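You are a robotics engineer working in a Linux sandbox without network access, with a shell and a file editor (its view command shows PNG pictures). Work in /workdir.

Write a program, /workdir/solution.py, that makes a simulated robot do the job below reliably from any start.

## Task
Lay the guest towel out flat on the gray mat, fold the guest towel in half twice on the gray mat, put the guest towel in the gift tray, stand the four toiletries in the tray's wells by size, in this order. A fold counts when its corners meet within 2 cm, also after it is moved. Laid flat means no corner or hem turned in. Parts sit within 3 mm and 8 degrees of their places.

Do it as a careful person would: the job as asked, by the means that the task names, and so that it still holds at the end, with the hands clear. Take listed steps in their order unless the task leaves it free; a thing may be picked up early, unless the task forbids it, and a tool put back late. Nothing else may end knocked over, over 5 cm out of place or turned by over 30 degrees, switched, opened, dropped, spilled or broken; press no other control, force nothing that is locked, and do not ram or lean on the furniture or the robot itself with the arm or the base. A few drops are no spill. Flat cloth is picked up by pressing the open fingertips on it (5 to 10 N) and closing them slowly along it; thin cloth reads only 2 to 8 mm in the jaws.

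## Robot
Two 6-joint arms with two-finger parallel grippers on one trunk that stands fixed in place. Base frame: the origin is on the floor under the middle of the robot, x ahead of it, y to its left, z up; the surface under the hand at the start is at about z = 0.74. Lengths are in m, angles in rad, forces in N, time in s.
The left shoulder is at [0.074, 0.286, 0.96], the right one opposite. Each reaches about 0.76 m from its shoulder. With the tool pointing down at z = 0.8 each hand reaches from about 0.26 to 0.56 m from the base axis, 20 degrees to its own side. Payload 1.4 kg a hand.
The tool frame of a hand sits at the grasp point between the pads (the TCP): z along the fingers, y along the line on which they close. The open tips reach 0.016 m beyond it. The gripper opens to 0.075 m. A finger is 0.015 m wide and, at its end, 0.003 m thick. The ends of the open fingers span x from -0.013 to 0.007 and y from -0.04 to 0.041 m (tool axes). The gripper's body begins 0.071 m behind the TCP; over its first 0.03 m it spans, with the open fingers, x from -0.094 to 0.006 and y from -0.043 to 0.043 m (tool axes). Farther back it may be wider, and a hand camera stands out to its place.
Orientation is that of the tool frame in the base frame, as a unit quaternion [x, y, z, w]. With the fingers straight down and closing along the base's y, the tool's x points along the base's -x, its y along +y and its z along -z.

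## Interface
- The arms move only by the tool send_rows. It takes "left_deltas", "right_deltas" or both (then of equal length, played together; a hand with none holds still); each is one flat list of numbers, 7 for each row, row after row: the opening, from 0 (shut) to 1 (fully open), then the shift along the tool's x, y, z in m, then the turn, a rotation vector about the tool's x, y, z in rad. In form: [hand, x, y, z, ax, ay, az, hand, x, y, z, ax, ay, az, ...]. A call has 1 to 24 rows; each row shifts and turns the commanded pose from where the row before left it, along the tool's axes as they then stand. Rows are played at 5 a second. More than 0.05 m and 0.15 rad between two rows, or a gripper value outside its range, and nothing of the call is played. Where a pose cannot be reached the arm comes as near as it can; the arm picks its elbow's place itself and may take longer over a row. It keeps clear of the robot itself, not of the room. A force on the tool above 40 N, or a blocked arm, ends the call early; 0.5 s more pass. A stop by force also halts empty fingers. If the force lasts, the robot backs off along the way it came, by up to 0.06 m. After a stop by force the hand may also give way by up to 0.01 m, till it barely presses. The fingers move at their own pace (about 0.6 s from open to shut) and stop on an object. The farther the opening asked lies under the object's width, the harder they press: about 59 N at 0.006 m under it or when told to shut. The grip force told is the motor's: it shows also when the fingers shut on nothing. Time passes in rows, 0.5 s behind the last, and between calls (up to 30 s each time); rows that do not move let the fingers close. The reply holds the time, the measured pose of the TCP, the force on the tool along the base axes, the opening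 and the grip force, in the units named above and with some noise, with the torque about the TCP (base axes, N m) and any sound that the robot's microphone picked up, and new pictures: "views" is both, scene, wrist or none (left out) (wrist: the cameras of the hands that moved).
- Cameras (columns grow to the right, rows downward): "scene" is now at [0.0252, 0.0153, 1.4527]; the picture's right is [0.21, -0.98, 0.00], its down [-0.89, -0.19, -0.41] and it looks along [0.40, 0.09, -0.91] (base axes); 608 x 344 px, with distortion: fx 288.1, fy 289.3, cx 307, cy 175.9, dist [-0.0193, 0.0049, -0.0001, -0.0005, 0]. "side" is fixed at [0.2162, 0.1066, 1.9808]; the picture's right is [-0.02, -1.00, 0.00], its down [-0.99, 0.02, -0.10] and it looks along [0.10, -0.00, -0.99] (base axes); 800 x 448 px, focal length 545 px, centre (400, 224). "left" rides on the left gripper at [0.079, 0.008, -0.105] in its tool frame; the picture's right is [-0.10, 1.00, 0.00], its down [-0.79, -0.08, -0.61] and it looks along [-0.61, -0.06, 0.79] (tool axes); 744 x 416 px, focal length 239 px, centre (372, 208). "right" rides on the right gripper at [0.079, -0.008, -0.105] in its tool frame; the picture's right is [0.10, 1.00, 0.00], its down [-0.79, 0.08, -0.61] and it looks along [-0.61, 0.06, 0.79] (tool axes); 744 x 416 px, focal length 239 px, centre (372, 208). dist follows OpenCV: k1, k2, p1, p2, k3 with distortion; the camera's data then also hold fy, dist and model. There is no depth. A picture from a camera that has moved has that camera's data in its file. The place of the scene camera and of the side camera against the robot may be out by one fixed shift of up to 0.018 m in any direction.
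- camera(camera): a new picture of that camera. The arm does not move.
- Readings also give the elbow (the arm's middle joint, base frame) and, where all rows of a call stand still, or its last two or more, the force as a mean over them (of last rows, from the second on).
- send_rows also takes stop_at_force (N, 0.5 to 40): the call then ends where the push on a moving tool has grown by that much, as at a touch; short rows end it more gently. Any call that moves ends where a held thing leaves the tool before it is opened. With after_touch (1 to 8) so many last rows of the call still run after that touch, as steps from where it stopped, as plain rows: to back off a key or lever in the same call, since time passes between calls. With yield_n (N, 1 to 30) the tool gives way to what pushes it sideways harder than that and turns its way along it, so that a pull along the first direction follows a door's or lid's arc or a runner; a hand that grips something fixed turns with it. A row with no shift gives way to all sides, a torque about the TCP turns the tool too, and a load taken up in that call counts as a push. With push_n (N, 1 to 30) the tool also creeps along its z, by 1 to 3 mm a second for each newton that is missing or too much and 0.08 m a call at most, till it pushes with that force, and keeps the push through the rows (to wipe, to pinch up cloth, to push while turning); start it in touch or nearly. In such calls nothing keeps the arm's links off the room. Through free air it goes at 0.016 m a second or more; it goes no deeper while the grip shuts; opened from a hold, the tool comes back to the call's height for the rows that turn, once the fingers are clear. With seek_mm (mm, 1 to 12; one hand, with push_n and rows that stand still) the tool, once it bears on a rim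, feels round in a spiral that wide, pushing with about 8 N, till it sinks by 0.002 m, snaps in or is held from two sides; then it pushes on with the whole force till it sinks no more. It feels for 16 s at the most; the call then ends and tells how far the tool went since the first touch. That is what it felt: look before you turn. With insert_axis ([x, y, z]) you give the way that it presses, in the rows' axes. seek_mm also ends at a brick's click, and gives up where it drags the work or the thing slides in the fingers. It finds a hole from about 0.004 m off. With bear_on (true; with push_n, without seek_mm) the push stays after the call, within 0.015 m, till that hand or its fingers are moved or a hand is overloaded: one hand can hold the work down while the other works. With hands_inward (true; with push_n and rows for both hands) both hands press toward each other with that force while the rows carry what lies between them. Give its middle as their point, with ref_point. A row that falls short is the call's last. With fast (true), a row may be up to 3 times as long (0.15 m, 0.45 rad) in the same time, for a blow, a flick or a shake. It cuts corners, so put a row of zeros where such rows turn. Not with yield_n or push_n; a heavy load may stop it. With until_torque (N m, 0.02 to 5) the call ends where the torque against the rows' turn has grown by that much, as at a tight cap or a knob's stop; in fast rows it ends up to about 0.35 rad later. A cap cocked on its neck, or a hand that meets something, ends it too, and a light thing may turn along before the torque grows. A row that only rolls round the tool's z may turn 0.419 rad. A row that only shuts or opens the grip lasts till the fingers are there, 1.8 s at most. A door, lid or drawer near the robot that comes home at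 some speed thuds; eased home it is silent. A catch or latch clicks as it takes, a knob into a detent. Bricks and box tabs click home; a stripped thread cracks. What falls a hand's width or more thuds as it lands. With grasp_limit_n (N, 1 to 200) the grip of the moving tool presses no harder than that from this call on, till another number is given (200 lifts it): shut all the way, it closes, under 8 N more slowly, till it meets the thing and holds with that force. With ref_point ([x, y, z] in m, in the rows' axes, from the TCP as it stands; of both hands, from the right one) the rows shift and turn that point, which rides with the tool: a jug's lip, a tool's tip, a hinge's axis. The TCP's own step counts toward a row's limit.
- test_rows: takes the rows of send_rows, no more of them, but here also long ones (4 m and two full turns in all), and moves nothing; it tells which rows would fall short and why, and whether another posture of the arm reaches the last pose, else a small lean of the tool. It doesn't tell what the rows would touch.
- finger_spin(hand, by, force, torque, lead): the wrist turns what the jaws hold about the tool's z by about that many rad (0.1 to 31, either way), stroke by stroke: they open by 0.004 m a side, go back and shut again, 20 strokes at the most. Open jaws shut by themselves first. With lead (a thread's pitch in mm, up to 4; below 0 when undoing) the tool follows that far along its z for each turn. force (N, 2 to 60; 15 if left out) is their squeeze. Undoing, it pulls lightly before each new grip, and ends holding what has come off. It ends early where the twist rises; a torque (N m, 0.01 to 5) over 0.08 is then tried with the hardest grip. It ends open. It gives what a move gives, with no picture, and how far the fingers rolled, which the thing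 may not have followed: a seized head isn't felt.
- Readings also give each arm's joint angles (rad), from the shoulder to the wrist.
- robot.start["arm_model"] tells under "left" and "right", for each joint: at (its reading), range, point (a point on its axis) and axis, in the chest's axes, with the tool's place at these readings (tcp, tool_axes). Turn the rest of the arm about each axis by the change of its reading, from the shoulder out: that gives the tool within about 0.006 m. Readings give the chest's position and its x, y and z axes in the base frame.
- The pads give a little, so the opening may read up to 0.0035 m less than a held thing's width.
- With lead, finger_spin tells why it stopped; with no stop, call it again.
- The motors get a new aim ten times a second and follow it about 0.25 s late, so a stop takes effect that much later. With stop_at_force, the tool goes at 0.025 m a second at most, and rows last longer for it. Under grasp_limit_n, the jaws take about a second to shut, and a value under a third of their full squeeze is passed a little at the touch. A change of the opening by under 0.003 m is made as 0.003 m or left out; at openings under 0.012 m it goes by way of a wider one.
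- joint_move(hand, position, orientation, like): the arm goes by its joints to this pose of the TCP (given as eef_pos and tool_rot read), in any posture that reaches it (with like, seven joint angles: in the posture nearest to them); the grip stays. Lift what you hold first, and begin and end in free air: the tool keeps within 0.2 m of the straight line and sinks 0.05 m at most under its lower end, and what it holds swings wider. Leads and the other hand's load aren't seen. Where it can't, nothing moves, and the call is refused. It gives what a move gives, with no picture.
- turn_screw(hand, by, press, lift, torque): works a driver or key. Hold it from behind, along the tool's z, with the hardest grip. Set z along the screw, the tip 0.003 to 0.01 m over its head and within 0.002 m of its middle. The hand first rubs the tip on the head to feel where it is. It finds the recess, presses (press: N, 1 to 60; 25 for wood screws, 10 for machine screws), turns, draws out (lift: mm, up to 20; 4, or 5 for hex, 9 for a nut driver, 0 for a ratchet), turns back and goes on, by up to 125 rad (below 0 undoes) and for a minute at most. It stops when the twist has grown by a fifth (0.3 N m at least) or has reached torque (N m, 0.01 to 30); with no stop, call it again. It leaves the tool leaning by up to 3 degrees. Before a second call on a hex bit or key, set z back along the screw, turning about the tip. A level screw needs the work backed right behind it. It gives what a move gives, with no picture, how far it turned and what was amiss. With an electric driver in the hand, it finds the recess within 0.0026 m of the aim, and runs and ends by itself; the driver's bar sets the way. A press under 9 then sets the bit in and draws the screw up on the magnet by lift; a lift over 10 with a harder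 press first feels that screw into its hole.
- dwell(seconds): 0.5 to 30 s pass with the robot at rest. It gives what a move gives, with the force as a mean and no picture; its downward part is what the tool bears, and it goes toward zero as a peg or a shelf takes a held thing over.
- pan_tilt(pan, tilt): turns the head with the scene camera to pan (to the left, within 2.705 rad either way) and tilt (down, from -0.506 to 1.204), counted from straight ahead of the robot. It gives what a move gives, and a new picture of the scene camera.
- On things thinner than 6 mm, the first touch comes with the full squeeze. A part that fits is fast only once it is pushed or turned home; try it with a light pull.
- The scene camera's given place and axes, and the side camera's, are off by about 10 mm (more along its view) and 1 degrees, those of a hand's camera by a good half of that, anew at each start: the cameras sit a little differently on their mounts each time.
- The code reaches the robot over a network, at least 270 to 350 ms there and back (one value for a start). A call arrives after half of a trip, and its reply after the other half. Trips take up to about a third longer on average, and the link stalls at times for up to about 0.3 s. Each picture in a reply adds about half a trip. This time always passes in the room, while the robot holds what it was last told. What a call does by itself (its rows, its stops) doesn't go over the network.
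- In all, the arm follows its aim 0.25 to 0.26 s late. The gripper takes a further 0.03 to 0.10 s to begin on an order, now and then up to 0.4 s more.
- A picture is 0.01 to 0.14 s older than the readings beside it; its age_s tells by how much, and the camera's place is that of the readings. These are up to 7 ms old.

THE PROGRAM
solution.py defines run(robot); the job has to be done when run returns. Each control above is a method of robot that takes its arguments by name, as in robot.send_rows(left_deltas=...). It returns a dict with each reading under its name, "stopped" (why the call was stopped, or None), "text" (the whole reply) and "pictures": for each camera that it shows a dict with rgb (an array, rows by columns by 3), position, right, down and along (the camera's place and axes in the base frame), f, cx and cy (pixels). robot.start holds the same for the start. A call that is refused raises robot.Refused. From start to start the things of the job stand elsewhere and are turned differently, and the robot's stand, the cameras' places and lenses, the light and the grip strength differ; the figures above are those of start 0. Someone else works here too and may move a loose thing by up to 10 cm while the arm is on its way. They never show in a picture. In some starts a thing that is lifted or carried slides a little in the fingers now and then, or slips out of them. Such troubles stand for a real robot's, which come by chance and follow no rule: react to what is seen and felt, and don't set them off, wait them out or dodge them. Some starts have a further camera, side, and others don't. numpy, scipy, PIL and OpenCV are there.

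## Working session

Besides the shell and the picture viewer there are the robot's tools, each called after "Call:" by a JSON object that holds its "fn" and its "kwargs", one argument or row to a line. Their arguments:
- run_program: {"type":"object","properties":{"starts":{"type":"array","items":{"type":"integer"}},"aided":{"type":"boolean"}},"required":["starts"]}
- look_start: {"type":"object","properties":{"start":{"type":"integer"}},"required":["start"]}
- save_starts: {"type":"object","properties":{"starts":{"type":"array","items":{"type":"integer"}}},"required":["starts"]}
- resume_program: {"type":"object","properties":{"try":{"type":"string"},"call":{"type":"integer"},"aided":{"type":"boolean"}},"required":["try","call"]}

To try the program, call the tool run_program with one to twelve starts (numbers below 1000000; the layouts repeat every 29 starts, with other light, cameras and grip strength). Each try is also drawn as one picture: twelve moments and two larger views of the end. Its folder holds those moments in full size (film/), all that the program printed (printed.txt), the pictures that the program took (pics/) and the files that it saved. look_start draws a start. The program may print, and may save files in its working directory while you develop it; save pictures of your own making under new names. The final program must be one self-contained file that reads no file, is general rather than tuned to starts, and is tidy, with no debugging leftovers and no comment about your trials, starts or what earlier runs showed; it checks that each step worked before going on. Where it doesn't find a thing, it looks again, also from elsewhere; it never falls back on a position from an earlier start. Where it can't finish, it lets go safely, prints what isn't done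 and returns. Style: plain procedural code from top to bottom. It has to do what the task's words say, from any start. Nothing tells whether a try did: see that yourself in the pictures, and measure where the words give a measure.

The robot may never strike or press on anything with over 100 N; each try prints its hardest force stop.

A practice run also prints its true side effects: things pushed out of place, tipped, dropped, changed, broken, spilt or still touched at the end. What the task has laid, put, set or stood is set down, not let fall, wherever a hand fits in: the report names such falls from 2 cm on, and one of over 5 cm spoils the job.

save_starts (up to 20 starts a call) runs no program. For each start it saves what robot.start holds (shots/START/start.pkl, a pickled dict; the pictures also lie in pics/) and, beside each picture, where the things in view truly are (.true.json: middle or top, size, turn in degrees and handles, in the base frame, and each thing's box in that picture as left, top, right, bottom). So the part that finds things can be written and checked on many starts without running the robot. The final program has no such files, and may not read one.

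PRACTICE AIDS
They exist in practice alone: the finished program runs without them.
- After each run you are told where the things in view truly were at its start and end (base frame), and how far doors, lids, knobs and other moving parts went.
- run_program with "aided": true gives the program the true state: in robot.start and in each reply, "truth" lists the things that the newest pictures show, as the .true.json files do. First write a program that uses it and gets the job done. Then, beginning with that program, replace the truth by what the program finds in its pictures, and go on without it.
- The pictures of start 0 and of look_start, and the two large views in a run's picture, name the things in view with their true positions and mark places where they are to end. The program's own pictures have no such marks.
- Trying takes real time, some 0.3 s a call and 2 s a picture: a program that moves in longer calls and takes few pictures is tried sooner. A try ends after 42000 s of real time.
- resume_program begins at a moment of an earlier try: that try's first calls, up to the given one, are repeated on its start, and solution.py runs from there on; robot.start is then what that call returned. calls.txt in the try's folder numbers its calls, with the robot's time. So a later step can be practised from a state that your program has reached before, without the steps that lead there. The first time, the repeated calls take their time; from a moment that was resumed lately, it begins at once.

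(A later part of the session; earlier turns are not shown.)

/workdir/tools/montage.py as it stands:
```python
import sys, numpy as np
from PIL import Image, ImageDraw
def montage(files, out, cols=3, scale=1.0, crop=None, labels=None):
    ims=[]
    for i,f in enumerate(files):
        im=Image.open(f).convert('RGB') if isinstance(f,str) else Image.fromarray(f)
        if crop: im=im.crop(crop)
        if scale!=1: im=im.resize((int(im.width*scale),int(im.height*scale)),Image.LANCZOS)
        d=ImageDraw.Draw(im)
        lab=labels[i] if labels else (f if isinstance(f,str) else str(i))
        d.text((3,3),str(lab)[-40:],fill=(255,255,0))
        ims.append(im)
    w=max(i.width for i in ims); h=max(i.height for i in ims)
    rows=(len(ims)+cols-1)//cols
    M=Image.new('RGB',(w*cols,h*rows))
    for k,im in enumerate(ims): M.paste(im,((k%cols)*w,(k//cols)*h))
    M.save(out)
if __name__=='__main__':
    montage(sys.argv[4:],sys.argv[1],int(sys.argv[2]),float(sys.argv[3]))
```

```bash
cd /workdir; cat > tools/lib0.py <<'E'
import numpy as np, json, os, time
from scipy.spatial.transform import Rotation as Rot
np.set_printoptions(precision=4,suppress=True,linewidth=200)
class G: pass
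S=G()
def rv(v): return Rot.from_rotvec(v).as_matrix()
def toolR(yaw=0,tilt=0,az=0):
    R=rv([0,0,yaw])@np.diag([-1.,1,-1])
    return rv(np.array([np.sin(az),-np.cos(az),0])*tilt)@R
def pose(r,h): return np.array(r[h+'_eef_pos']),Rot.from_quat(r[h+'_tool_rot']).as_matrix()
def init(robot):
    S.robot=robot;S.last=robot.start
    S.cmd={h:pose(robot.start,h) for h in('left','right')}
    S.open={h:min(1,robot.start[h+'_grip_width']/0.075) for h in('left','right')}
def rows_to(h,way,step=0.04,rstep=0.12):
    p,R=S.cmd[h];o=S.open[h];rows=[]
    for w in way:
        p1=p if w[0] is None else np.array(w[0],float);R1=R if w[1] is None else w[1]
        o1=w[2] if len(w)>2 and w[2] is not None else o
        ang=Rot.from_matrix(R.T@R1).as_rotvec()
        n=max(1,int(np.ceil(max(np.linalg.norm(p1-p)/step,np.linalg.norm(ang)/rstep))))
        if len(w)>3: n=max(n,w[3])
        for k in range(n):
            Rk=R@rv(ang*k/n)
            rows.append([o+(o1-o)*(k+1)/n,*(Rk.T@(p1-p)/n),*(ang/n)])
        p,R,o=p1,R1,o1
    return rows,(p,R),o
def rep(r,h,tag=''):
    p,R=pose(r,h)
    print(tag,'t',r['time_s'],h,'pos',p,'err',np.round((p-S.cmd[h][0])*1000,1),'rerr',np.round(np.degrees(Rot.from_matrix(R@S.cmd[h][1].T).as_rotvec()),1),'F',r[h+'_ft_force'],'w',r[h+'_grip_width'],r[h+'_finger_force'],r['stopped'],flush=True)
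def go(h,way,step=0.04,rstep=0.12,tag='',views=None,**kw):
    rows,c,o=rows_to(h,way,step,rstep)
    for i in range(0,len(rows),24):
        k=dict(kw)
        if views and i+24>=len(rows): k['views']=views
        r=S.robot.send_rows(**{h+'_deltas':[float(x) for row in rows[i:i+24] for x in row]},**k)
        S.last=r
        if r['stopped']: break
    S.cmd[h]=c;S.open[h]=o
    rep(r,h,tag)
    if r['stopped'] or 'push_n' in kw:
        S.cmd[h]=(pose(r,h)[0],c[1])
    return r
def towel(r):
    for t in r.get('truth',[]) if isinstance(r.get('truth'),list) else r['truth']['things']:
        if t['name']=='guest towel': return t
E
cat tools/lib0.py > solution.py; cat >> solution.py <<'E'
def run(robot):
    init(robot)
    t0=time.time()
    print(os.getcwd(), os.listdir('.'), robot.start.keys(), robot.start['truth'])
    h='left'
    r=go(h,[(None,None,None,3)],tag='still');print(r['text'])
    r=go(h,[(None,None,None,3)],tag='still')
    r=go(h,[([0.30,0.33,0.97],toolR(),1)],tag='mv')
    r=go(h,[(None,None,None,3)],tag='still')
    r=go(h,[(None,None,None,3)],tag='still',views='wrist');print(r['text'], time.time()-t0)
    T=towel(r);print(T)
    r=go(h,[([0.15,0.62,0.97],toolR(1.2),1)],tag='park')
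    r=robot.pan_tilt(pan=0.7,tilt=1.0);print(r['text'],r['pictures']['scene']['position'], time.time()-t0)
    r=go(h,[([0.30,0.33,0.97],toolR(),1)],tag='mv')
    r=go(h,[([0.30,0.15,0.80],toolR(),1)],tag='mv',views='wrist')
    r=go(h,[([0.30,0.15,0.73],toolR(),1)],tag='touch',stop_at_force=5);print(r['text'])
    r=go(h,[(None,None,None,3)],tag='still',views='wrist')
    r=go(h,[(None,None,None,8)],tag='push',push_n=6);print(r['text'])
    r=go(h,[(None,None,None,3)],tag='still')
    r=go(h,[([0.30,0.15,0.80],toolR(),1)],tag='mv')
    r=go(h,[(None,None,0,3)],tag='shut',views='wrist')
    print(time.time()-t0)
E
```

```text
(no output)
```

Call:
{"fn": "run_program", "kwargs": {
  "starts": [0],
  "aided": true
}}

```text
start 0: the program ran to its end; ended at 30 s after 15 calls; force stops 0; side effects: none; picture: runs/003_start0/film.png
truly, at the start (base frame, m): guest towel middle [0.393, 0.382, 0.761], its own corners [[0.353, 0.488, 0.743], [0.325, 0.331, 0.743], [0.294, 0.279, 0.743], [0.407, 0.476, 0.787]], 31% lying open; gray mat top [0.371, 0.19, 0.74], turned -90.0 degrees; gift tray top [0.401, -0.074, 0.755], turned -90.0 degrees; gift tray middle [0.401, -0.11, 0.762], turned -90.0 degrees; hand cream pot middle [0.233, -0.092, 0.774], turned -90.0 degrees; rose oil vial middle [0.233, -0.218, 0.785], turned -90.0 degrees; bath salts tube middle [0.244, -0.005, 0.779], turned 74.0 degrees; balm stick middle [0.233, -0.16, 0.783], turned -90.0 degrees; black prep board middle [0.361, -0.11, 0.745], turned -90.0 degrees
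truly, at the end (base frame, m): guest towel middle [0.393, 0.382, 0.761], its own corners [[0.353, 0.488, 0.743], [0.325, 0.331, 0.743], [0.294, 0.279, 0.743], [0.407, 0.476, 0.787]], 31% lying open; gray mat top [0.371, 0.19, 0.74], turned -90.0 degrees; gift tray top [0.401, -0.074, 0.755], turned -90.0 degrees; gift tray middle [0.401, -0.11, 0.762], turned -90.0 degrees; hand cream pot middle [0.233, -0.092, 0.774], turned -90.0 degrees; rose oil vial middle [0.233, -0.218, 0.785], turned -90.0 degrees; bath salts tube middle [0.244, -0.005, 0.779], turned 74.0 degrees; balm stick middle [0.233, -0.16, 0.783], turned -90.0 degrees; black prep board middle [0.361, -0.11, 0.745], turned -90.0 degrees
left_eef_pos: [0.2973, 0.1502, 0.7574]
left_tool_rot: [0.001, 1.0, 0.001, -0.005]
left_ft_force: [4.6, -2.8, -0.3]
left_torque: [0.14, 0.02, -0.06]
left_grip_width: 0.0749
left_finger_force: 0.1
left_joint angles: [0.489, 0.538, 0.0, 2.124, 0.49, 1.567, 0.485]
left_elbow: [0.197, 0.227, 1.1871]
right_eef_pos: [0.2968, -0.2606, 0.9683]
right_tool_rot: [-0.004, 1.0, 0.004, 0.003]
right_ft_force: [0.3, 0.5, 1.0]
right_torque: [-0.02, -0.02, 0.02]
right_grip_width: 0.075
right_finger_force: 0.1
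right_joint angles: [0.134, 0.04, 0.0, 1.831, 1.265, 1.562, 0.126]
right_elbow: [0.0899, -0.2963, 1.2242]
left joints allow a turn about the tool's z of: [2.618, -1.571]
chest position: [0.0001, -0.0001, 0.96]
chest axes: [[1.0, 0.0, 0.0], [0.0, 1.0, 0.0], [0.0, 0.0, 1.0]]
head pan, tilt: [0.702, 1.0]
stopped in row 2 (left hand): the force on the tool changed by as much as was asked; the commanded pose now lies on the row's line, as far along as the tool got
still t 22.6 left pos [0.2973 0.1498 0.7574] err [ 0.  -0.4  0. ] rerr [ 0.2  0.5 -0.2] F [4.5, -3.3, -0.1] w 0.075 0.1 None
push t 25.2 left pos [0.2971 0.1497 0.7568] err [-0.2 -0.5 -0.6] rerr [ 0.2  0.5 -0.3] F [3.6, -1.6, 8.4] w 0.0749 0.0 None
time_s: 25.2
left_eef_pos: [0.2971, 0.1497, 0.7568]
left_tool_rot: [0.003, 1.0, 0.002, -0.004]
left_ft_force: [3.6, -1.6, 8.4]
left_mean force: [1.54, -1.16, 8.63]
left_torque: [0.32, 0.0, -0.07]
left_grip_width: 0.0749
left_finger_force: 0.0
left_joint angles: [0.49, 0.538, 0.0, 2.126, 0.487, 1.569, 0.485]
left_elbow: [0.197, 0.227, 1.1871]
right_eef_pos: [0.2968, -0.2606, 0.9683]
right_tool_rot: [-0.004, 1.0, 0.004, 0.003]
right_ft_force: [-0.4, -0.4, -0.1]
right_mean force: [-0.21, -0.07, 0.11]
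right_torque: [-0.02, 0.03, -0.03]
right_grip_width: 0.075
right_finger_force: 0.1
right_joint angles: [0.134, 0.04, 0.0, 1.831, 1.265, 1.562, 0.126]
right_elbow: [0.0899, -0.2963, 1.2242]
left joints allow a turn about the tool's z of: [2.618, -1.571]
chest position: [-0.0, -0.0002, 0.96]
chest axes: [[1.0, 0.0, 0.0001], [0.0, 1.0, 0.0001], [-0.0001, -0.0001, 1.0]]
head pan, tilt: [0.702, 1.0]
still t 26.6 left pos [0.297  0.1497 0.7567] err [-0.1  0.  -0.1] rerr [ 0.2  0.6 -0.3] F [1.8, -1.3, 8.5] w 0.0749 0.3 None
mv t 27.9 left pos [0.3047 0.1472 0.7955] err [ 4.7 -2.8 -4.5] rerr [-0.5 -0.9 -0.1] F [0.4, -0.8, -2.1] w 0.075 0.1 None
shut t 29.9 left pos [0.3018 0.1494 0.7968] err [ 1.8 -0.6 -3.2] rerr [-0.2 -0.1  0.1] F [-0.2, -0.4, -1.9] w 0.0 45.5 None
106.55842185020447
```

```bash
cd /workdir; ls -R runs/003_start0 | head -60; cut -c1-400 runs/003_start0/printed.txt | grep -v "^right\|^chest\|^left_" | head -50; cat runs/003_start0/calls.txt | cut -c1-200
```

```text
runs/003_start0:
calls.txt
film
film.png
pics
printed.txt
solution.py

runs/003_start0/film:
00_0s.png
01_5s.png
02_5s.png
03_11s.png
04_11s.png
05_13s.png
06_13s.png
07_18s.png
08_18s.png
09_25s.png
10_25s.png
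11_30s.png

runs/003_start0/pics:
000_left.json
000_left.png
000_right.json
000_right.png
000_scene.json
000_scene.png
000_side.json
000_side.png
006_left.json
006_left.png
009_scene.json
009_scene.png
011_left.json
011_left.png
014_left.json
014_left.png
019_left.json
019_left.png
/workdir/runs/003_start0 ['.link', 'solution.py', 'printed.txt', 'pics'] dict_keys(['stopped', 'text', 'time_s', 'left_eef_pos', 'left_tool_rot', 'left_ft_force', 'left_torque', 'left_grip_width', 'left_finger_force', 'left_joint angles', 'left_elbow', 'right_eef_pos', 'right_tool_rot', 'right_ft_force', 'right_torque', 'right_grip_width', 'right_finger_force', 'right_joint angles', 'right_elbow',
still t 1.3 left pos [0.2724 0.038  0.9687] err [0.1 0.  0. ] rerr [0. 0. 0.] F [0.4, 0.4, -0.1] w 0.075 0.0 None
time_s: 1.3
left joints allow a turn about the tool's z of: [2.967, -1.222]
head pan, tilt: [0.211, 1.152]
still t 2.8 left pos [0.2724 0.038  0.9687] err [0.1 0.  0. ] rerr [0. 0. 0.] F [-0.4, 0.0, -0.4] w 0.075 0.0 None
mv t 5.2 left pos [0.3024 0.3299 0.9728] err [ 2.4 -0.1  2.8] rerr [ 0.3 -0.6  1.4] F [-5.8, 0.1, -2.1] w 0.075 0.0 None
still t 6.6 left pos [0.3019 0.3321 0.9731] err [1.9 2.1 3.1] rerr [ 0.3 -0.5  0.2] F [-6.2, 0.6, -2.2] w 0.075 0.0 None
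still t 8.0 left pos [0.302  0.3321 0.9731] err [2.  2.1 3.1] rerr [ 0.3 -0.5  0.2] F [-4.4, -0.3, -2.0] w 0.075 0.1 None
time_s: 8.0
left joints allow a turn about the tool's z of: [2.094, -2.269]
head pan, tilt: [0.211, 1.152] 30.160482168197632
{'name': 'guest towel', 'centre': [0.393, 0.382, 0.761], 'corners': [[0.294, 0.279, 0.743], [0.34, 0.248, 0.747], [0.505, 0.407, 0.75], [0.326, 0.487, 0.763]], 'top_z': 0.799, 'own_corners': [[0.353, 0.488, 0.743], [0.325, 0.331, 0.743], [0.294, 0.279, 0.743], [0.407, 0.476, 0.787]], 'lies_open': 0.31}
park t 11.1 left pos [0.1481 0.6215 0.9694] err [-1.9  1.5 -0.6] rerr [ 1. -0. -1.] F [-2.9, -6.3, -3.3] w 0.075 0.0 None
time_s: 12.7
head pan, tilt: [0.702, 1.0] [0.0209 0.0565 1.465 ] 46.70844531059265
mv t 15.7 left pos [0.299  0.3316 0.9702] err [-1.   1.6  0.2] rerr [ 0.   0.1 -0.3] F [-5.9, -0.7, -2.4] w 0.075 0.1 None
mv t 17.9 left pos [0.2936 0.153  0.801 ] err [-6.4  3.   1. ] rerr [ 0.5  1.1 -0.9] F [-5.1, 2.1, 0.5] w 0.075 0.1 None
touch t 21.1 left pos [0.2973 0.1502 0.7574] err [-2.7  0.2 27.4] rerr [ 0.1  0.6 -0.1] F [4.6, -2.8, -0.3] w 0.0749 0.1 stopped in row 2 (left hand): the force on the tool changed by as much as was asked; the commanded pose now lies on the row's line, as far along as the tool got
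time_s: 21.1
left joints allow a turn about the tool's z of: [2.618, -1.571]
head pan, tilt: [0.702, 1.0]
stopped in row 2 (left hand): the force on the tool changed by as much as was asked; the commanded pose now lies on the row's line, as far along as the tool got
still t 22.6 left pos [0.2973 0.1498 0.7574] err [ 0.  -0.4  0. ] rerr [ 0.2  0.5 -0.2] F [4.5, -3.3, -0.1] w 0.075 0.1 None
push t 25.2 left pos [0.2971 0.1497 0.7568] err [-0.2 -0.5 -0.6] rerr [ 0.2  0.5 -0.3] F [3.6, -1.6, 8.4] w 0.0749 0.0 None
time_s: 25.2
left joints allow a turn about the tool's z of: [2.618, -1.571]
head pan, tilt: [0.702, 1.0]
still t 26.6 left pos [0.297  0.1497 0.7567] err [-0.1  0.  -0.1] rerr [ 0.2  0.6 -0.3] F [1.8, -1.3, 8.5] w 0.0749 0.3 None
mv t 27.9 left pos [0.3047 0.1472 0.7955] err [ 4.7 -2.8 -4.5] rerr [-0.5 -0.9 -0.1] F [0.4, -0.8, -2.1] w 0.075 0.1 None
shut t 29.9 left pos [0.3018 0.1494 0.7968] err [ 1.8 -0.6 -3.2] rerr [-0.2 -0.1  0.1] F [-0.2, -0.4, -1.9] w 0.0 45.5 None
106.55842185020447
1 1.3 s send_rows
2 2.8 s send_rows
3 5.2 s send_rows
4 6.6 s send_rows
5 8.0 s send_rows
6 11.1 s send_rows
7 12.7 s pan_tilt
8 15.7 s send_rows
9 17.9 s send_rows
10 21.1 s send_rows
11 22.6 s send_rows
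12 25.2 s send_rows
13 26.6 s send_rows
14 27.9 s send_rows
15 29.9 s send_rows
```

View /workdir/runs/003_start0/film.png

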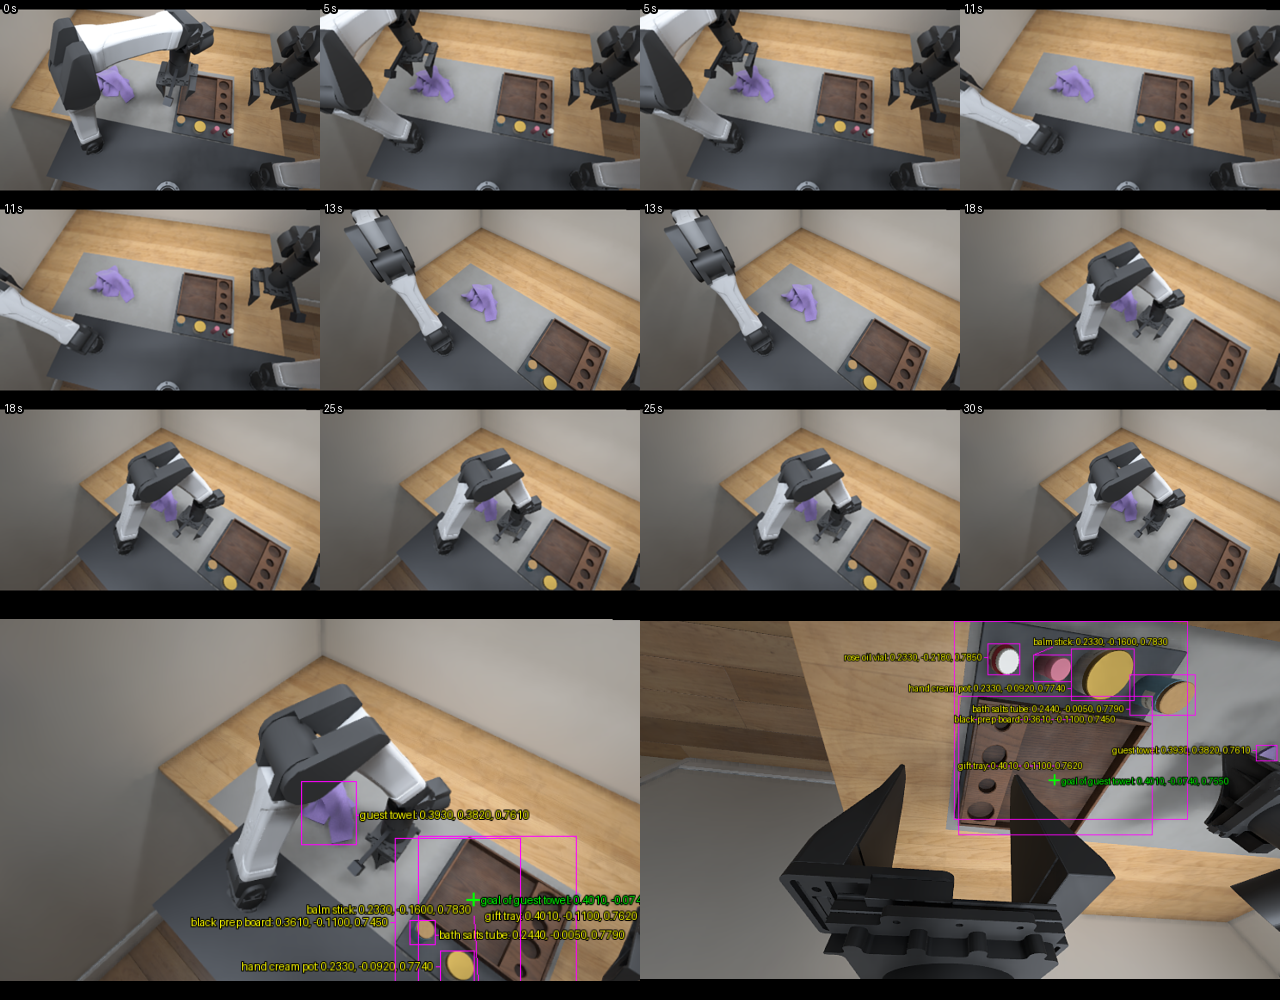

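```bash
cd /workdir; python3 tools/montage.py tmp/m.png 2 1.0 runs/003_start0/pics/{006,011,014,019}_left.png runs/003_start0/pics/009_scene.png; ls -la runs/003_start0/; python3 -c "
from PIL import Image
print(Image.open('runs/003_start0/film/11_30s.png').size)"
```

```text
total 1136
drwxr-xr-x 4 agent agent    4096 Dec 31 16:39 .
drwxr-xr-x 3 agent agent    4096 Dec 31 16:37 ..
-rw-r--r-- 1 agent agent     285 Jan  1  1970 calls.txt
drwxr-xr-x 2 agent agent    4096 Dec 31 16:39 film
-rw-r--r-- 1 agent agent 1123974 Jan  1  1970 film.png
drwxr-xr-x 2 agent agent    4096 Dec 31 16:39 pics
-rw-r--r-- 1 agent agent    8475 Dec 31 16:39 printed.txt
-rw-r--r-- 1 agent agent    3281 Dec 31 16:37 solution.py
(640, 400)
```

View /workdir/tmp/m.png

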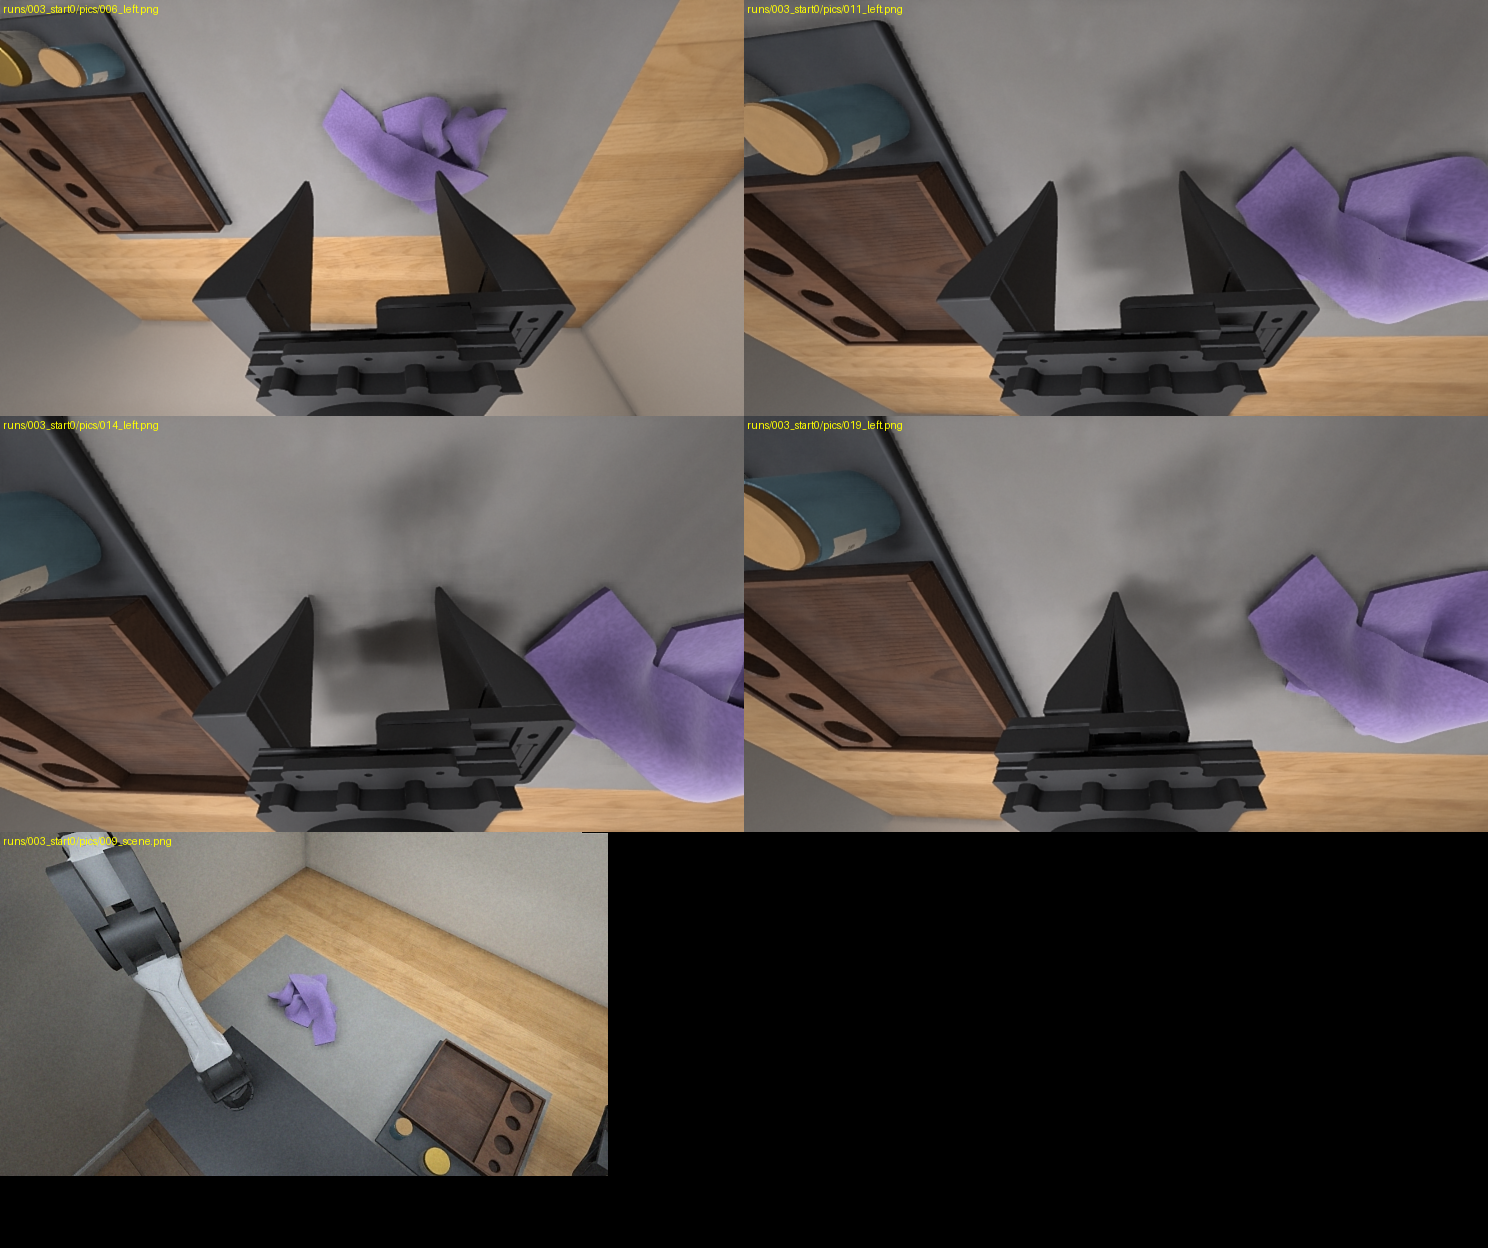

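```bash
cd /workdir; cat >> tools/lib0.py <<'E'
def startno(): return int(os.getcwd().split('start')[-1].split('_')[0])
def tw(r,tag=''):
    T=towel(r)
    if T is None: print(tag,'no towel'); return S.T
    c=np.array(T['own_corners'])
    print(tag,'TOWEL',c.tolist(),'open',T['lies_open'],'top',T['top_z'],'edges',np.round(np.linalg.norm(c-np.roll(c,-1,0),axis=1),3),flush=True)
    S.T=c
    return c
BASE={'left':np.array([0.06,0.3]),'right':np.array([0.06,-0.3])}
def orient(h,p,close_dir=None,yaw=None):
    d=np.array(p[:2])-BASE[h]; az=np.arctan2(d[1],d[0]); r=np.linalg.norm(d)
    tilt=np.radians(max(0,(r-0.46)/0.0038+max(0,p[2]-0.8)*60*(r>0.36)))
    if yaw is None:
        yaw=close_dir-np.pi/2
        yaw=az+(yaw-az+np.pi/2)%np.pi-np.pi/2
    return toolR(yaw,tilt,az),yaw
def pinch(h,p,close_dir,w=0.04,push=6,z0=0.79):
    R,yaw=orient(h,[p[0],p[1],0.76],close_dir)
    z=R[:,2]; tip=np.array([p[0],p[1],0.745])
    go(h,[(tip-z*0.016+[0,0,0.12],R,w/0.075),(tip-z*0.016+[0,0,z0-0.76],R)],tag='above',views='wrist')
    go(h,[(tip-z*0.016+[0,0,-0.012],R)],tag='touch',stop_at_force=4)
    r=go(h,[(None,None,None,2),(None,None,0,8)],tag='close',push_n=push,views='wrist')
    return yaw
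def carry(h,yaw,pts,views='wrist',**kw):
    way=[]
    for p in pts:
        R,_=orient(h,p,yaw=yaw); way.append((np.array(p)-R[:,2]*0.016,R))
    return go(h,way,step=0.025,tag='carry',views=views,**kw)
def release(h):
    p=S.cmd[h][0]
    go(h,[(None,None,0.6,3),(p+[0,0,0.08],None,0.6)],tag='rel')
    r=go(h,[([0.30,0.35,1.0],toolR(0,0.35,0),1)],tag='look',views='both')
    return tw(r)
E
cat tools/lib0.py > solution.py; cat >> solution.py <<'E'
def run(robot):
    init(robot)
    t0=time.time(); h='left'; v=startno()//29
    c=tw(robot.start)
    tgt=np.array([[0.22,0.50],[0.22,0.20],[0.52,0.20],[0.52,0.50]])
    inward={0:[0.6,-0.8],1:[0.6,0.8],2:[0.99,0.1],3:[0.5,-0.87]}
    order=[[2,3],[3,2],[2,3]][v]
    go(h,[([0.30,0.30,0.97],toolR(),1)],tag='mv')
    for n,i in enumerate(order):
        if n==0: u=np.array(inward[i])
        else:
            u=c[:,:2].mean(0)-c[i,:2];u/=np.linalg.norm(u)
        p=c[i,:2]+u*0.025
        a=np.arctan2(u[1],u[0])+(np.pi/2 if v==2 else 0)
        yaw=pinch(h,p,a,z0=0.83 if c[i,2]>0.76 else 0.79)
        r=carry(h,yaw,[[*p,0.84]],views='both');tw(r,'lifted')
        q=tgt[i]+(tgt.mean(0)-tgt[i])*0.12
        r=carry(h,yaw,[[*(p+q)/2,0.86],[*q,0.80],[*q,0.752]],views='both');tw(r,'placed')
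        c=release(h)
    print(time.time()-t0)
E
```

```text
(no output)
```

Call:
{"fn": "run_program", "kwargs": {
  "starts": [0,29,58],
  "aided": true
}}

```text
start 0: the program ran to its end; ended at 43 s after 15 calls; force stops 0; side effects: none; picture: runs/004_start0/film.png
truly, at the start (base frame, m): guest towel middle [0.393, 0.382, 0.761], its own corners [[0.353, 0.488, 0.743], [0.325, 0.331, 0.743], [0.294, 0.279, 0.743], [0.407, 0.476, 0.787]], 31% lying open; gray mat top [0.371, 0.19, 0.74], turned -90.0 degrees; gift tray top [0.401, -0.074, 0.755], turned -90.0 degrees; gift tray middle [0.401, -0.11, 0.762], turned -90.0 degrees; hand cream pot middle [0.233, -0.092, 0.774], turned -90.0 degrees; rose oil vial middle [0.233, -0.218, 0.785], turned -90.0 degrees; bath salts tube middle [0.244, -0.005, 0.779], turned 74.0 degrees; balm stick middle [0.233, -0.16, 0.783], turned -90.0 degrees; black prep board middle [0.361, -0.11, 0.745], turned -90.0 degrees
truly, at the end (base frame, m): guest towel middle [0.462, 0.435, 0.754], its own corners [[0.5, 0.602, 0.743], [0.398, 0.456, 0.756], [0.332, 0.392, 0.743], [0.523, 0.512, 0.757]], 43% lying open; gray mat top [0.371, 0.19, 0.74], turned -90.0 degrees; gift tray top [0.401, -0.074, 0.755], turned -90.0 degrees; gift tray middle [0.401, -0.11, 0.762], turned -90.0 degrees; hand cream pot middle [0.233, -0.092, 0.774], turned -90.0 degrees; rose oil vial middle [0.233, -0.218, 0.785], turned -90.0 degrees; bath salts tube middle [0.244, -0.005, 0.779], turned 74.0 degrees; balm stick middle [0.233, -0.16, 0.783], turned -90.0 degrees; black prep board middle [0.361, -0.11, 0.745], turned -90.0 degrees
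r [-0.1 -1.3 -0.3] F [-0.7, 1.1, -4.0] w 0.0 45.2 None
lifted TOWEL [[0.354, 0.487, 0.743], [0.322, 0.332, 0.743], [0.298, 0.273, 0.743], [0.409, 0.472, 0.788]] open 0.31 top 0.796 edges [0.158 0.064 0.232 0.073]
carry t 17.8 left pos [0.4956 0.2175 0.769 ] err [-6.4 -0.5  1. ] rerr [ 0.3  0.3 -0.3] F [-0.3, 0.8, 3.4] w 0.0 45.4 None
placed TOWEL [[0.354, 0.487, 0.743], [0.322, 0.332, 0.743], [0.298, 0.273, 0.743], [0.409, 0.472, 0.788]] open 0.31 top 0.796 edges [0.158 0.064 0.232 0.073]
rel t 20.6 left pos [0.5037 0.2137 0.8404] err [ 1.7 -4.3 -7.6] rerr [-0.2 -1.6 -0.4] F [1.3, -0.5, -2.3] w 0.0449 0.1 None
look t 23.9 left pos [0.2991 0.3479 0.9984] err [-0.9 -2.1 -1.6] rerr [ 1.1 -0.8 -0.7] F [3.2, 1.0, 1.7] w 0.0725 0.1 None
 TOWEL [[0.354, 0.487, 0.743], [0.322, 0.332, 0.743], [0.298, 0.273, 0.743], [0.409, 0.472, 0.788]] open 0.31 top 0.796 edges [0.158 0.064 0.232 0.073]
above t 26.9 left pos [0.3869 0.4457 0.8305] err [-6.7 -6.6 -0.5] rerr [-0.9  1.   0.4] F [-0.2, -1.4, 1.7] w 0.04 0.1 None
touch t 30.7 left pos [0.3894 0.448  0.7707] err [-4.2 -4.3 21.7] rerr [-0.4  0.4  0.4] F [-1.2, -1.8, -0.7] w 0.04 0.0 stopped in row 3 (left hand): the force on the tool changed by as much as was asked; the commanded pose now lies on the row's line, as far along as the tool got
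close t 33.5 left pos [0.3917 0.451  0.7671] err [ 2.3  3.  -3.6] rerr [ 0.7 -0.2  0.2] F [1.0, -0.4, 4.2] w 0.0193 3.0 stopped in row 6 (left hand): the held thing left the tool; the commanded pose is now the measured one
carry t 35.4 left pos [0.3962 0.4524 0.8529] err [ 2.6  0.1 -3.1] rerr [ 0.5 -0.2  0.2] F [1.3, -0.6, -3.4] w 0.0064 42.2 None
lifted TOWEL [[0.396, 0.536, 0.801], [0.325, 0.369, 0.774], [0.299, 0.307, 0.743], [0.406, 0.464, 0.825]] open 0.3 top 0.856 edges [0.183 0.074 0.207 0.077]
carry t 38.3 left pos [0.4947 0.479  0.7725] err [-6.1 -2.5  4.6] rerr [0.1 1.1 0.2] F [-0.4, -0.4, 7.5] w 0.0064 42.5 None
placed TOWEL [[0.519, 0.558, 0.745], [0.399, 0.456, 0.757], [0.333, 0.392, 0.743], [0.505, 0.496, 0.757]] open 0.39 top 0.781 edges [0.158 0.093 0.201 0.065]
rel t 40.5 left pos [0.5067 0.4833 0.8462] err [ 5.9  1.8 -1.7] rerr [ 1.  -1.5  0.3] F [2.0, 1.3, -2.5] w 0.0447 0.1 None
look t 42.9 left pos [0.3032 0.3504 0.9976] err [ 3.2  0.4 -2.4] rerr [ 1.3 -1.2 -1.2] F [2.6, 1.0, 1.9] w 0.075 0.1 None
 TOWEL [[0.5, 0.602, 0.743], [0.398, 0.456, 0.756], [0.332, 0.392, 0.743], [0.523, 0.512, 0.757]] open 0.43 top 0.782 edges [0.179 0.093 0.226 0.094]
327.1707389354706

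start 29: the program ran to its end; ended at 65 s after 15 calls; force stops 0; side effects: none; picture: runs/004_start29/film.png
truly, at the start (base frame, m): guest towel middle [0.393, 0.382, 0.761], its own corners [[0.353, 0.488, 0.743], [0.325, 0.332, 0.743], [0.294, 0.279, 0.743], [0.407, 0.476, 0.787]], 31% lying open; gray mat top [0.371, 0.19, 0.74], turned -90.0 degrees; gift tray top [0.401, -0.074, 0.755], turned -90.0 degrees; gift tray middle [0.401, -0.11, 0.762], turned -90.0 degrees; hand cream pot middle [0.233, -0.092, 0.774], turned -90.0 degrees; rose oil vial middle [0.233, -0.218, 0.785], turned -90.0 degrees; bath salts tube middle [0.244, -0.005, 0.779], turned 74.0 degrees; balm stick middle [0.233, -0.16, 0.783], turned -90.0 degrees; black prep board middle [0.361, -0.11, 0.745], turned -90.0 degrees
truly, at the end (base frame, m): guest towel middle [0.465, 0.37, 0.749], its own corners [[0.478, 0.552, 0.743], [0.282, 0.421, 0.743], [0.489, 0.144, 0.748], [0.493, 0.37, 0.759]], 71% lying open; gray mat top [0.371, 0.19, 0.74], turned -90.0 degrees; gift tray top [0.401, -0.074, 0.755], turned -90.0 degrees; gift tray middle [0.401, -0.11, 0.762], turned -90.0 degrees; hand cream pot middle [0.233, -0.092, 0.774], turned -90.0 degrees; rose oil vial middle [0.233, -0.218, 0.785], turned -90.0 degrees; bath salts tube middle [0.244, -0.005, 0.779], turned 74.0 degrees; balm stick middle [0.233, -0.16, 0.783], turned -90.0 degrees; black prep board middle [0.361, -0.11, 0.745], turned -90.0 degrees
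3, 0.4, 10.2] w 0.007 21.8 None
carry t 18.8 left pos [0.423  0.46   0.8468] err [ 3.5  5.8 -9.2] rerr [-0.1 -0.9  0.5] F [1.8, 0.4, -4.4] w 0.0067 19.5 None
lifted TOWEL [[0.406, 0.502, 0.752], [0.326, 0.362, 0.781], [0.318, 0.3, 0.743], [0.415, 0.456, 0.828]] open 0.29 top 0.86 edges [0.164 0.073 0.202 0.089]
carry t 21.4 left pos [0.4954 0.4857 0.7696] err [-5.4  4.2  1.7] rerr [-0.7  1.1 -0.3] F [0.4, 0.3, 9.4] w 0.0064 19.1 None
placed TOWEL [[0.483, 0.537, 0.743], [0.344, 0.456, 0.772], [0.312, 0.398, 0.744], [0.486, 0.485, 0.752]] open 0.36 top 0.794 edges [0.163 0.072 0.195 0.053]
rel t 23.8 left pos [0.5065 0.4911 0.8391] err [ 5.7  9.6 -8.8] rerr [ 1.  -1.2 -0.5] F [-1.3, 0.1, -1.8] w 0.0451 0.1 None
look t 26.3 left pos [0.3043 0.3573 0.995 ] err [ 4.3  7.3 -5. ] rerr [ 0.4 -0.9  1. ] F [1.8, 1.1, 3.2] w 0.0749 0.1 None
 TOWEL [[0.485, 0.55, 0.743], [0.351, 0.46, 0.769], [0.312, 0.402, 0.745], [0.495, 0.516, 0.758]] open 0.39 top 0.795 edges [0.163 0.074 0.216 0.038]
above t 29.7 left pos [0.326  0.4205 0.7884] err [-5.4  2.8 -2.6] rerr [-0.8  1.3  0.6] F [-0.6, 0.2, 3.4] w 0.04 0.0 None
touch t 32.0 left pos [0.3302 0.4226 0.767 ] err [-1.2  4.9 18. ] rerr [-0.6  0.6  0.4] F [3.6, -1.3, 0.8] w 0.04 0.0 stopped in row 2 (left hand): the force on the tool changed by as much as was asked; the commanded pose now lies on the row's line, as far along as the tool got
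close t 39.9 left pos [0.3354 0.4271 0.7641] err [ 5.2  4.5 -2.9] rerr [ 1.  -0.9  0.1] F [-1.2, 0.1, 8.5] w 0.0045 8.6 None
carry t 41.7 left pos [0.3315 0.4178 0.8514] err [ 0.1  0.1 -4.6] rerr [ 0.7 -0.9 -0.6] F [0.3, 1.4, -3.3] w 0.0042 6.8 None
lifted TOWEL [[0.477, 0.556, 0.743], [0.288, 0.416, 0.743], [0.317, 0.409, 0.818], [0.487, 0.517, 0.759]] open 0.38 top 0.845 edges [0.235 0.081 0.21  0.043]
carry t 45.7 left pos [0.4961 0.217  0.7687] err [-5.9 -1.   0.7] rerr [ 0.5  0.8 -0.6] F [-0.8, 0.9, 4.0] w 0.0045 6.8 None
placed TOWEL [[0.478, 0.553, 0.743], [0.285, 0.419, 0.743], [0.477, 0.21, 0.751], [0.491, 0.385, 0.762]] open 0.64 top 0.781 edges [0.235 0.284 0.176 0.17 ]
rel t 62.3 left pos [0.5048 0.2161 0.8414] err [ 2.8 -1.9 -6.6] rerr [-0.2 -1.4 -0.3] F [2.0, 0.3, -2.4] w 0.0454 0.1 None
look t 64.7 left pos [0.3018 0.3507 0.997 ] err [ 1.8  0.7 -3. ] rerr [ 1.1 -0.7 -0.5] F [3.8, 0.9, 2.4] w 0.0749 0.0 None
 TOWEL [[0.478, 0.552, 0.743], [0.282, 0.421, 0.743], [0.489, 0.144, 0.748], [0.493, 0.37, 0.759]] open 0.71 top 0.779 edges [0.236 0.346 0.226 0.183]
623.4826786518097

start 58: the program ran to its end; ended at 54 s after 15 calls; force stops 0; side effects: none; picture: runs/004_start58/film.png
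truly, at the start (base frame, m): guest towel middle [0.393, 0.382, 0.761], its own corners [[0.353, 0.488, 0.743], [0.325, 0.331, 0.743], [0.294, 0.279, 0.743], [0.407, 0.476, 0.787]], 31% lying open; gray mat top [0.371, 0.19, 0.74], turned -90.0 degrees; gift tray top [0.401, -0.074, 0.755], turned -90.0 degrees; gift tray middle [0.401, -0.11, 0.762], turned -90.0 degrees; hand cream pot middle [0.233, -0.092, 0.774], turned -90.0 degrees; rose oil vial middle [0.233, -0.218, 0.785], turned -90.0 degrees; bath salts tube middle [0.244, -0.005, 0.779], turned 74.0 degrees; balm stick middle [0.233, -0.16, 0.783], turned -90.0 degrees; black prep board middle [0.361, -0.11, 0.745], turned -90.0 degrees
truly, at the end (base frame, m): guest towel middle [0.465, 0.429, 0.76], its own corners [[0.4, 0.545, 0.743], [0.38, 0.392, 0.743], [0.441, 0.311, 0.77], [0.561, 0.418, 0.743]], 32% lying open; gray mat top [0.371, 0.19, 0.74], turned -90.0 degrees; gift tray top [0.401, -0.074, 0.755], turned -90.0 degrees; gift tray middle [0.401, -0.11, 0.762], turned -90.0 degrees; hand cream pot middle [0.233, -0.092, 0.774], turned -90.0 degrees; rose oil vial middle [0.233, -0.218, 0.785], turned -90.0 degrees; bath salts tube middle [0.244, -0.005, 0.779], turned 74.0 degrees; balm stick middle [0.233, -0.16, 0.783], turned -90.0 degrees; black prep board middle [0.361, -0.11, 0.745], turned -90.0 degrees
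9, 1.2, 8.7] w 0.0052 11.7 None
carry t 17.8 left pos [0.3259 0.2815 0.8496] err [ 7.2 -0.  -6.4] rerr [ 0.4 -1.  -0.3] F [0.5, 0.0, -3.7] w 0.0048 10.5 None
lifted TOWEL [[0.353, 0.487, 0.743], [0.324, 0.331, 0.743], [0.303, 0.275, 0.838], [0.402, 0.471, 0.786]] open 0.28 top 0.851 edges [0.159 0.112 0.226 0.067]
carry t 21.2 left pos [0.5016 0.2189 0.7682] err [-0.4  0.9  0.2] rerr [ 0.4  0.7 -0.3] F [-0.9, 0.9, 2.8] w 0.0048 10.0 None
placed TOWEL [[0.356, 0.487, 0.743], [0.322, 0.331, 0.743], [0.477, 0.216, 0.758], [0.433, 0.415, 0.777]] open 0.38 top 0.785 edges [0.16  0.194 0.205 0.111]
rel t 24.1 left pos [0.512  0.2154 0.8394] err [10.  -2.6 -8.6] rerr [-0.3 -1.5 -0.2] F [0.1, 0.6, -2.5] w 0.0448 0.1 None
look t 26.5 left pos [0.3065 0.3497 0.9968] err [ 6.5 -0.3 -3.2] rerr [ 0.5 -0.6  1.6] F [2.9, -0.1, 2.0] w 0.0747 0.0 None
 TOWEL [[0.356, 0.487, 0.743], [0.322, 0.331, 0.743], [0.507, 0.197, 0.759], [0.433, 0.416, 0.776]] open 0.39 top 0.785 edges [0.16  0.229 0.232 0.11 ]
above t 30.1 left pos [0.4205 0.3914 0.8297] err [-1.5 -2.1 -1.3] rerr [-0.2  0.7 -0.7] F [0.4, -0.9, 3.3] w 0.04 0.0 None
touch t 34.4 left pos [0.4243 0.3914 0.7633] err [ 2.3 -2.1 14.3] rerr [-0.5  0.1 -0.4] F [0.2, 0.2, 1.6] w 0.04 0.0 stopped in row 3 (left hand): the force on the tool changed by as much as was asked; the commanded pose now lies on the row's line, as far along as the tool got
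close t 42.8 left pos [0.4227 0.3899 0.76  ] err [-1.6 -1.5 -3.3] rerr [-0.8  0.2 -0.3] F [2.4, 2.1, 10.0] w 0.0067 16.2 None
carry t 44.7 left pos [0.4277 0.3963 0.8486] err [ 5.7  2.8 -7.4] rerr [ 0.3 -0.9  0.1] F [-0.5, -0.7, -3.9] w 0.0056 9.0 None
lifted TOWEL [[0.358, 0.501, 0.743], [0.31, 0.351, 0.743], [0.475, 0.219, 0.77], [0.481, 0.441, 0.81]] open 0.36 top 0.852 edges [0.157 0.213 0.226 0.152]
carry t 47.7 left pos [0.498  0.4809 0.7689] err [-2.8 -0.6  1. ] rerr [-0.5  1.3  0.4] F [-0.7, -1.6, 5.2] w 0.0056 8.6 None
placed TOWEL [[0.408, 0.542, 0.743], [0.382, 0.391, 0.743], [0.44, 0.301, 0.772], [0.562, 0.41, 0.743]] open 0.31 top 0.793 edges [0.153 0.111 0.166 0.203]
rel t 50.5 left pos [0.5093 0.4844 0.8391] err [ 8.5  2.9 -8.8] rerr [ 0.2 -1.3  0.2] F [1.1, 0.5, -2.5] w 0.0451 0.1 None
look t 53.4 left pos [0.3055 0.353  0.9944] err [ 5.5  3.  -5.6] rerr [ 0.3 -0.6  1.5] F [2.6, 0.9, 2.0] w 0.0751 0.1 None
 TOWEL [[0.4, 0.545, 0.743], [0.38, 0.392, 0.743], [0.441, 0.311, 0.77], [0.561, 0.418, 0.743]] open 0.32 top 0.8 edges [0.154 0.105 0.163 0.205]
505.8387517929077
```

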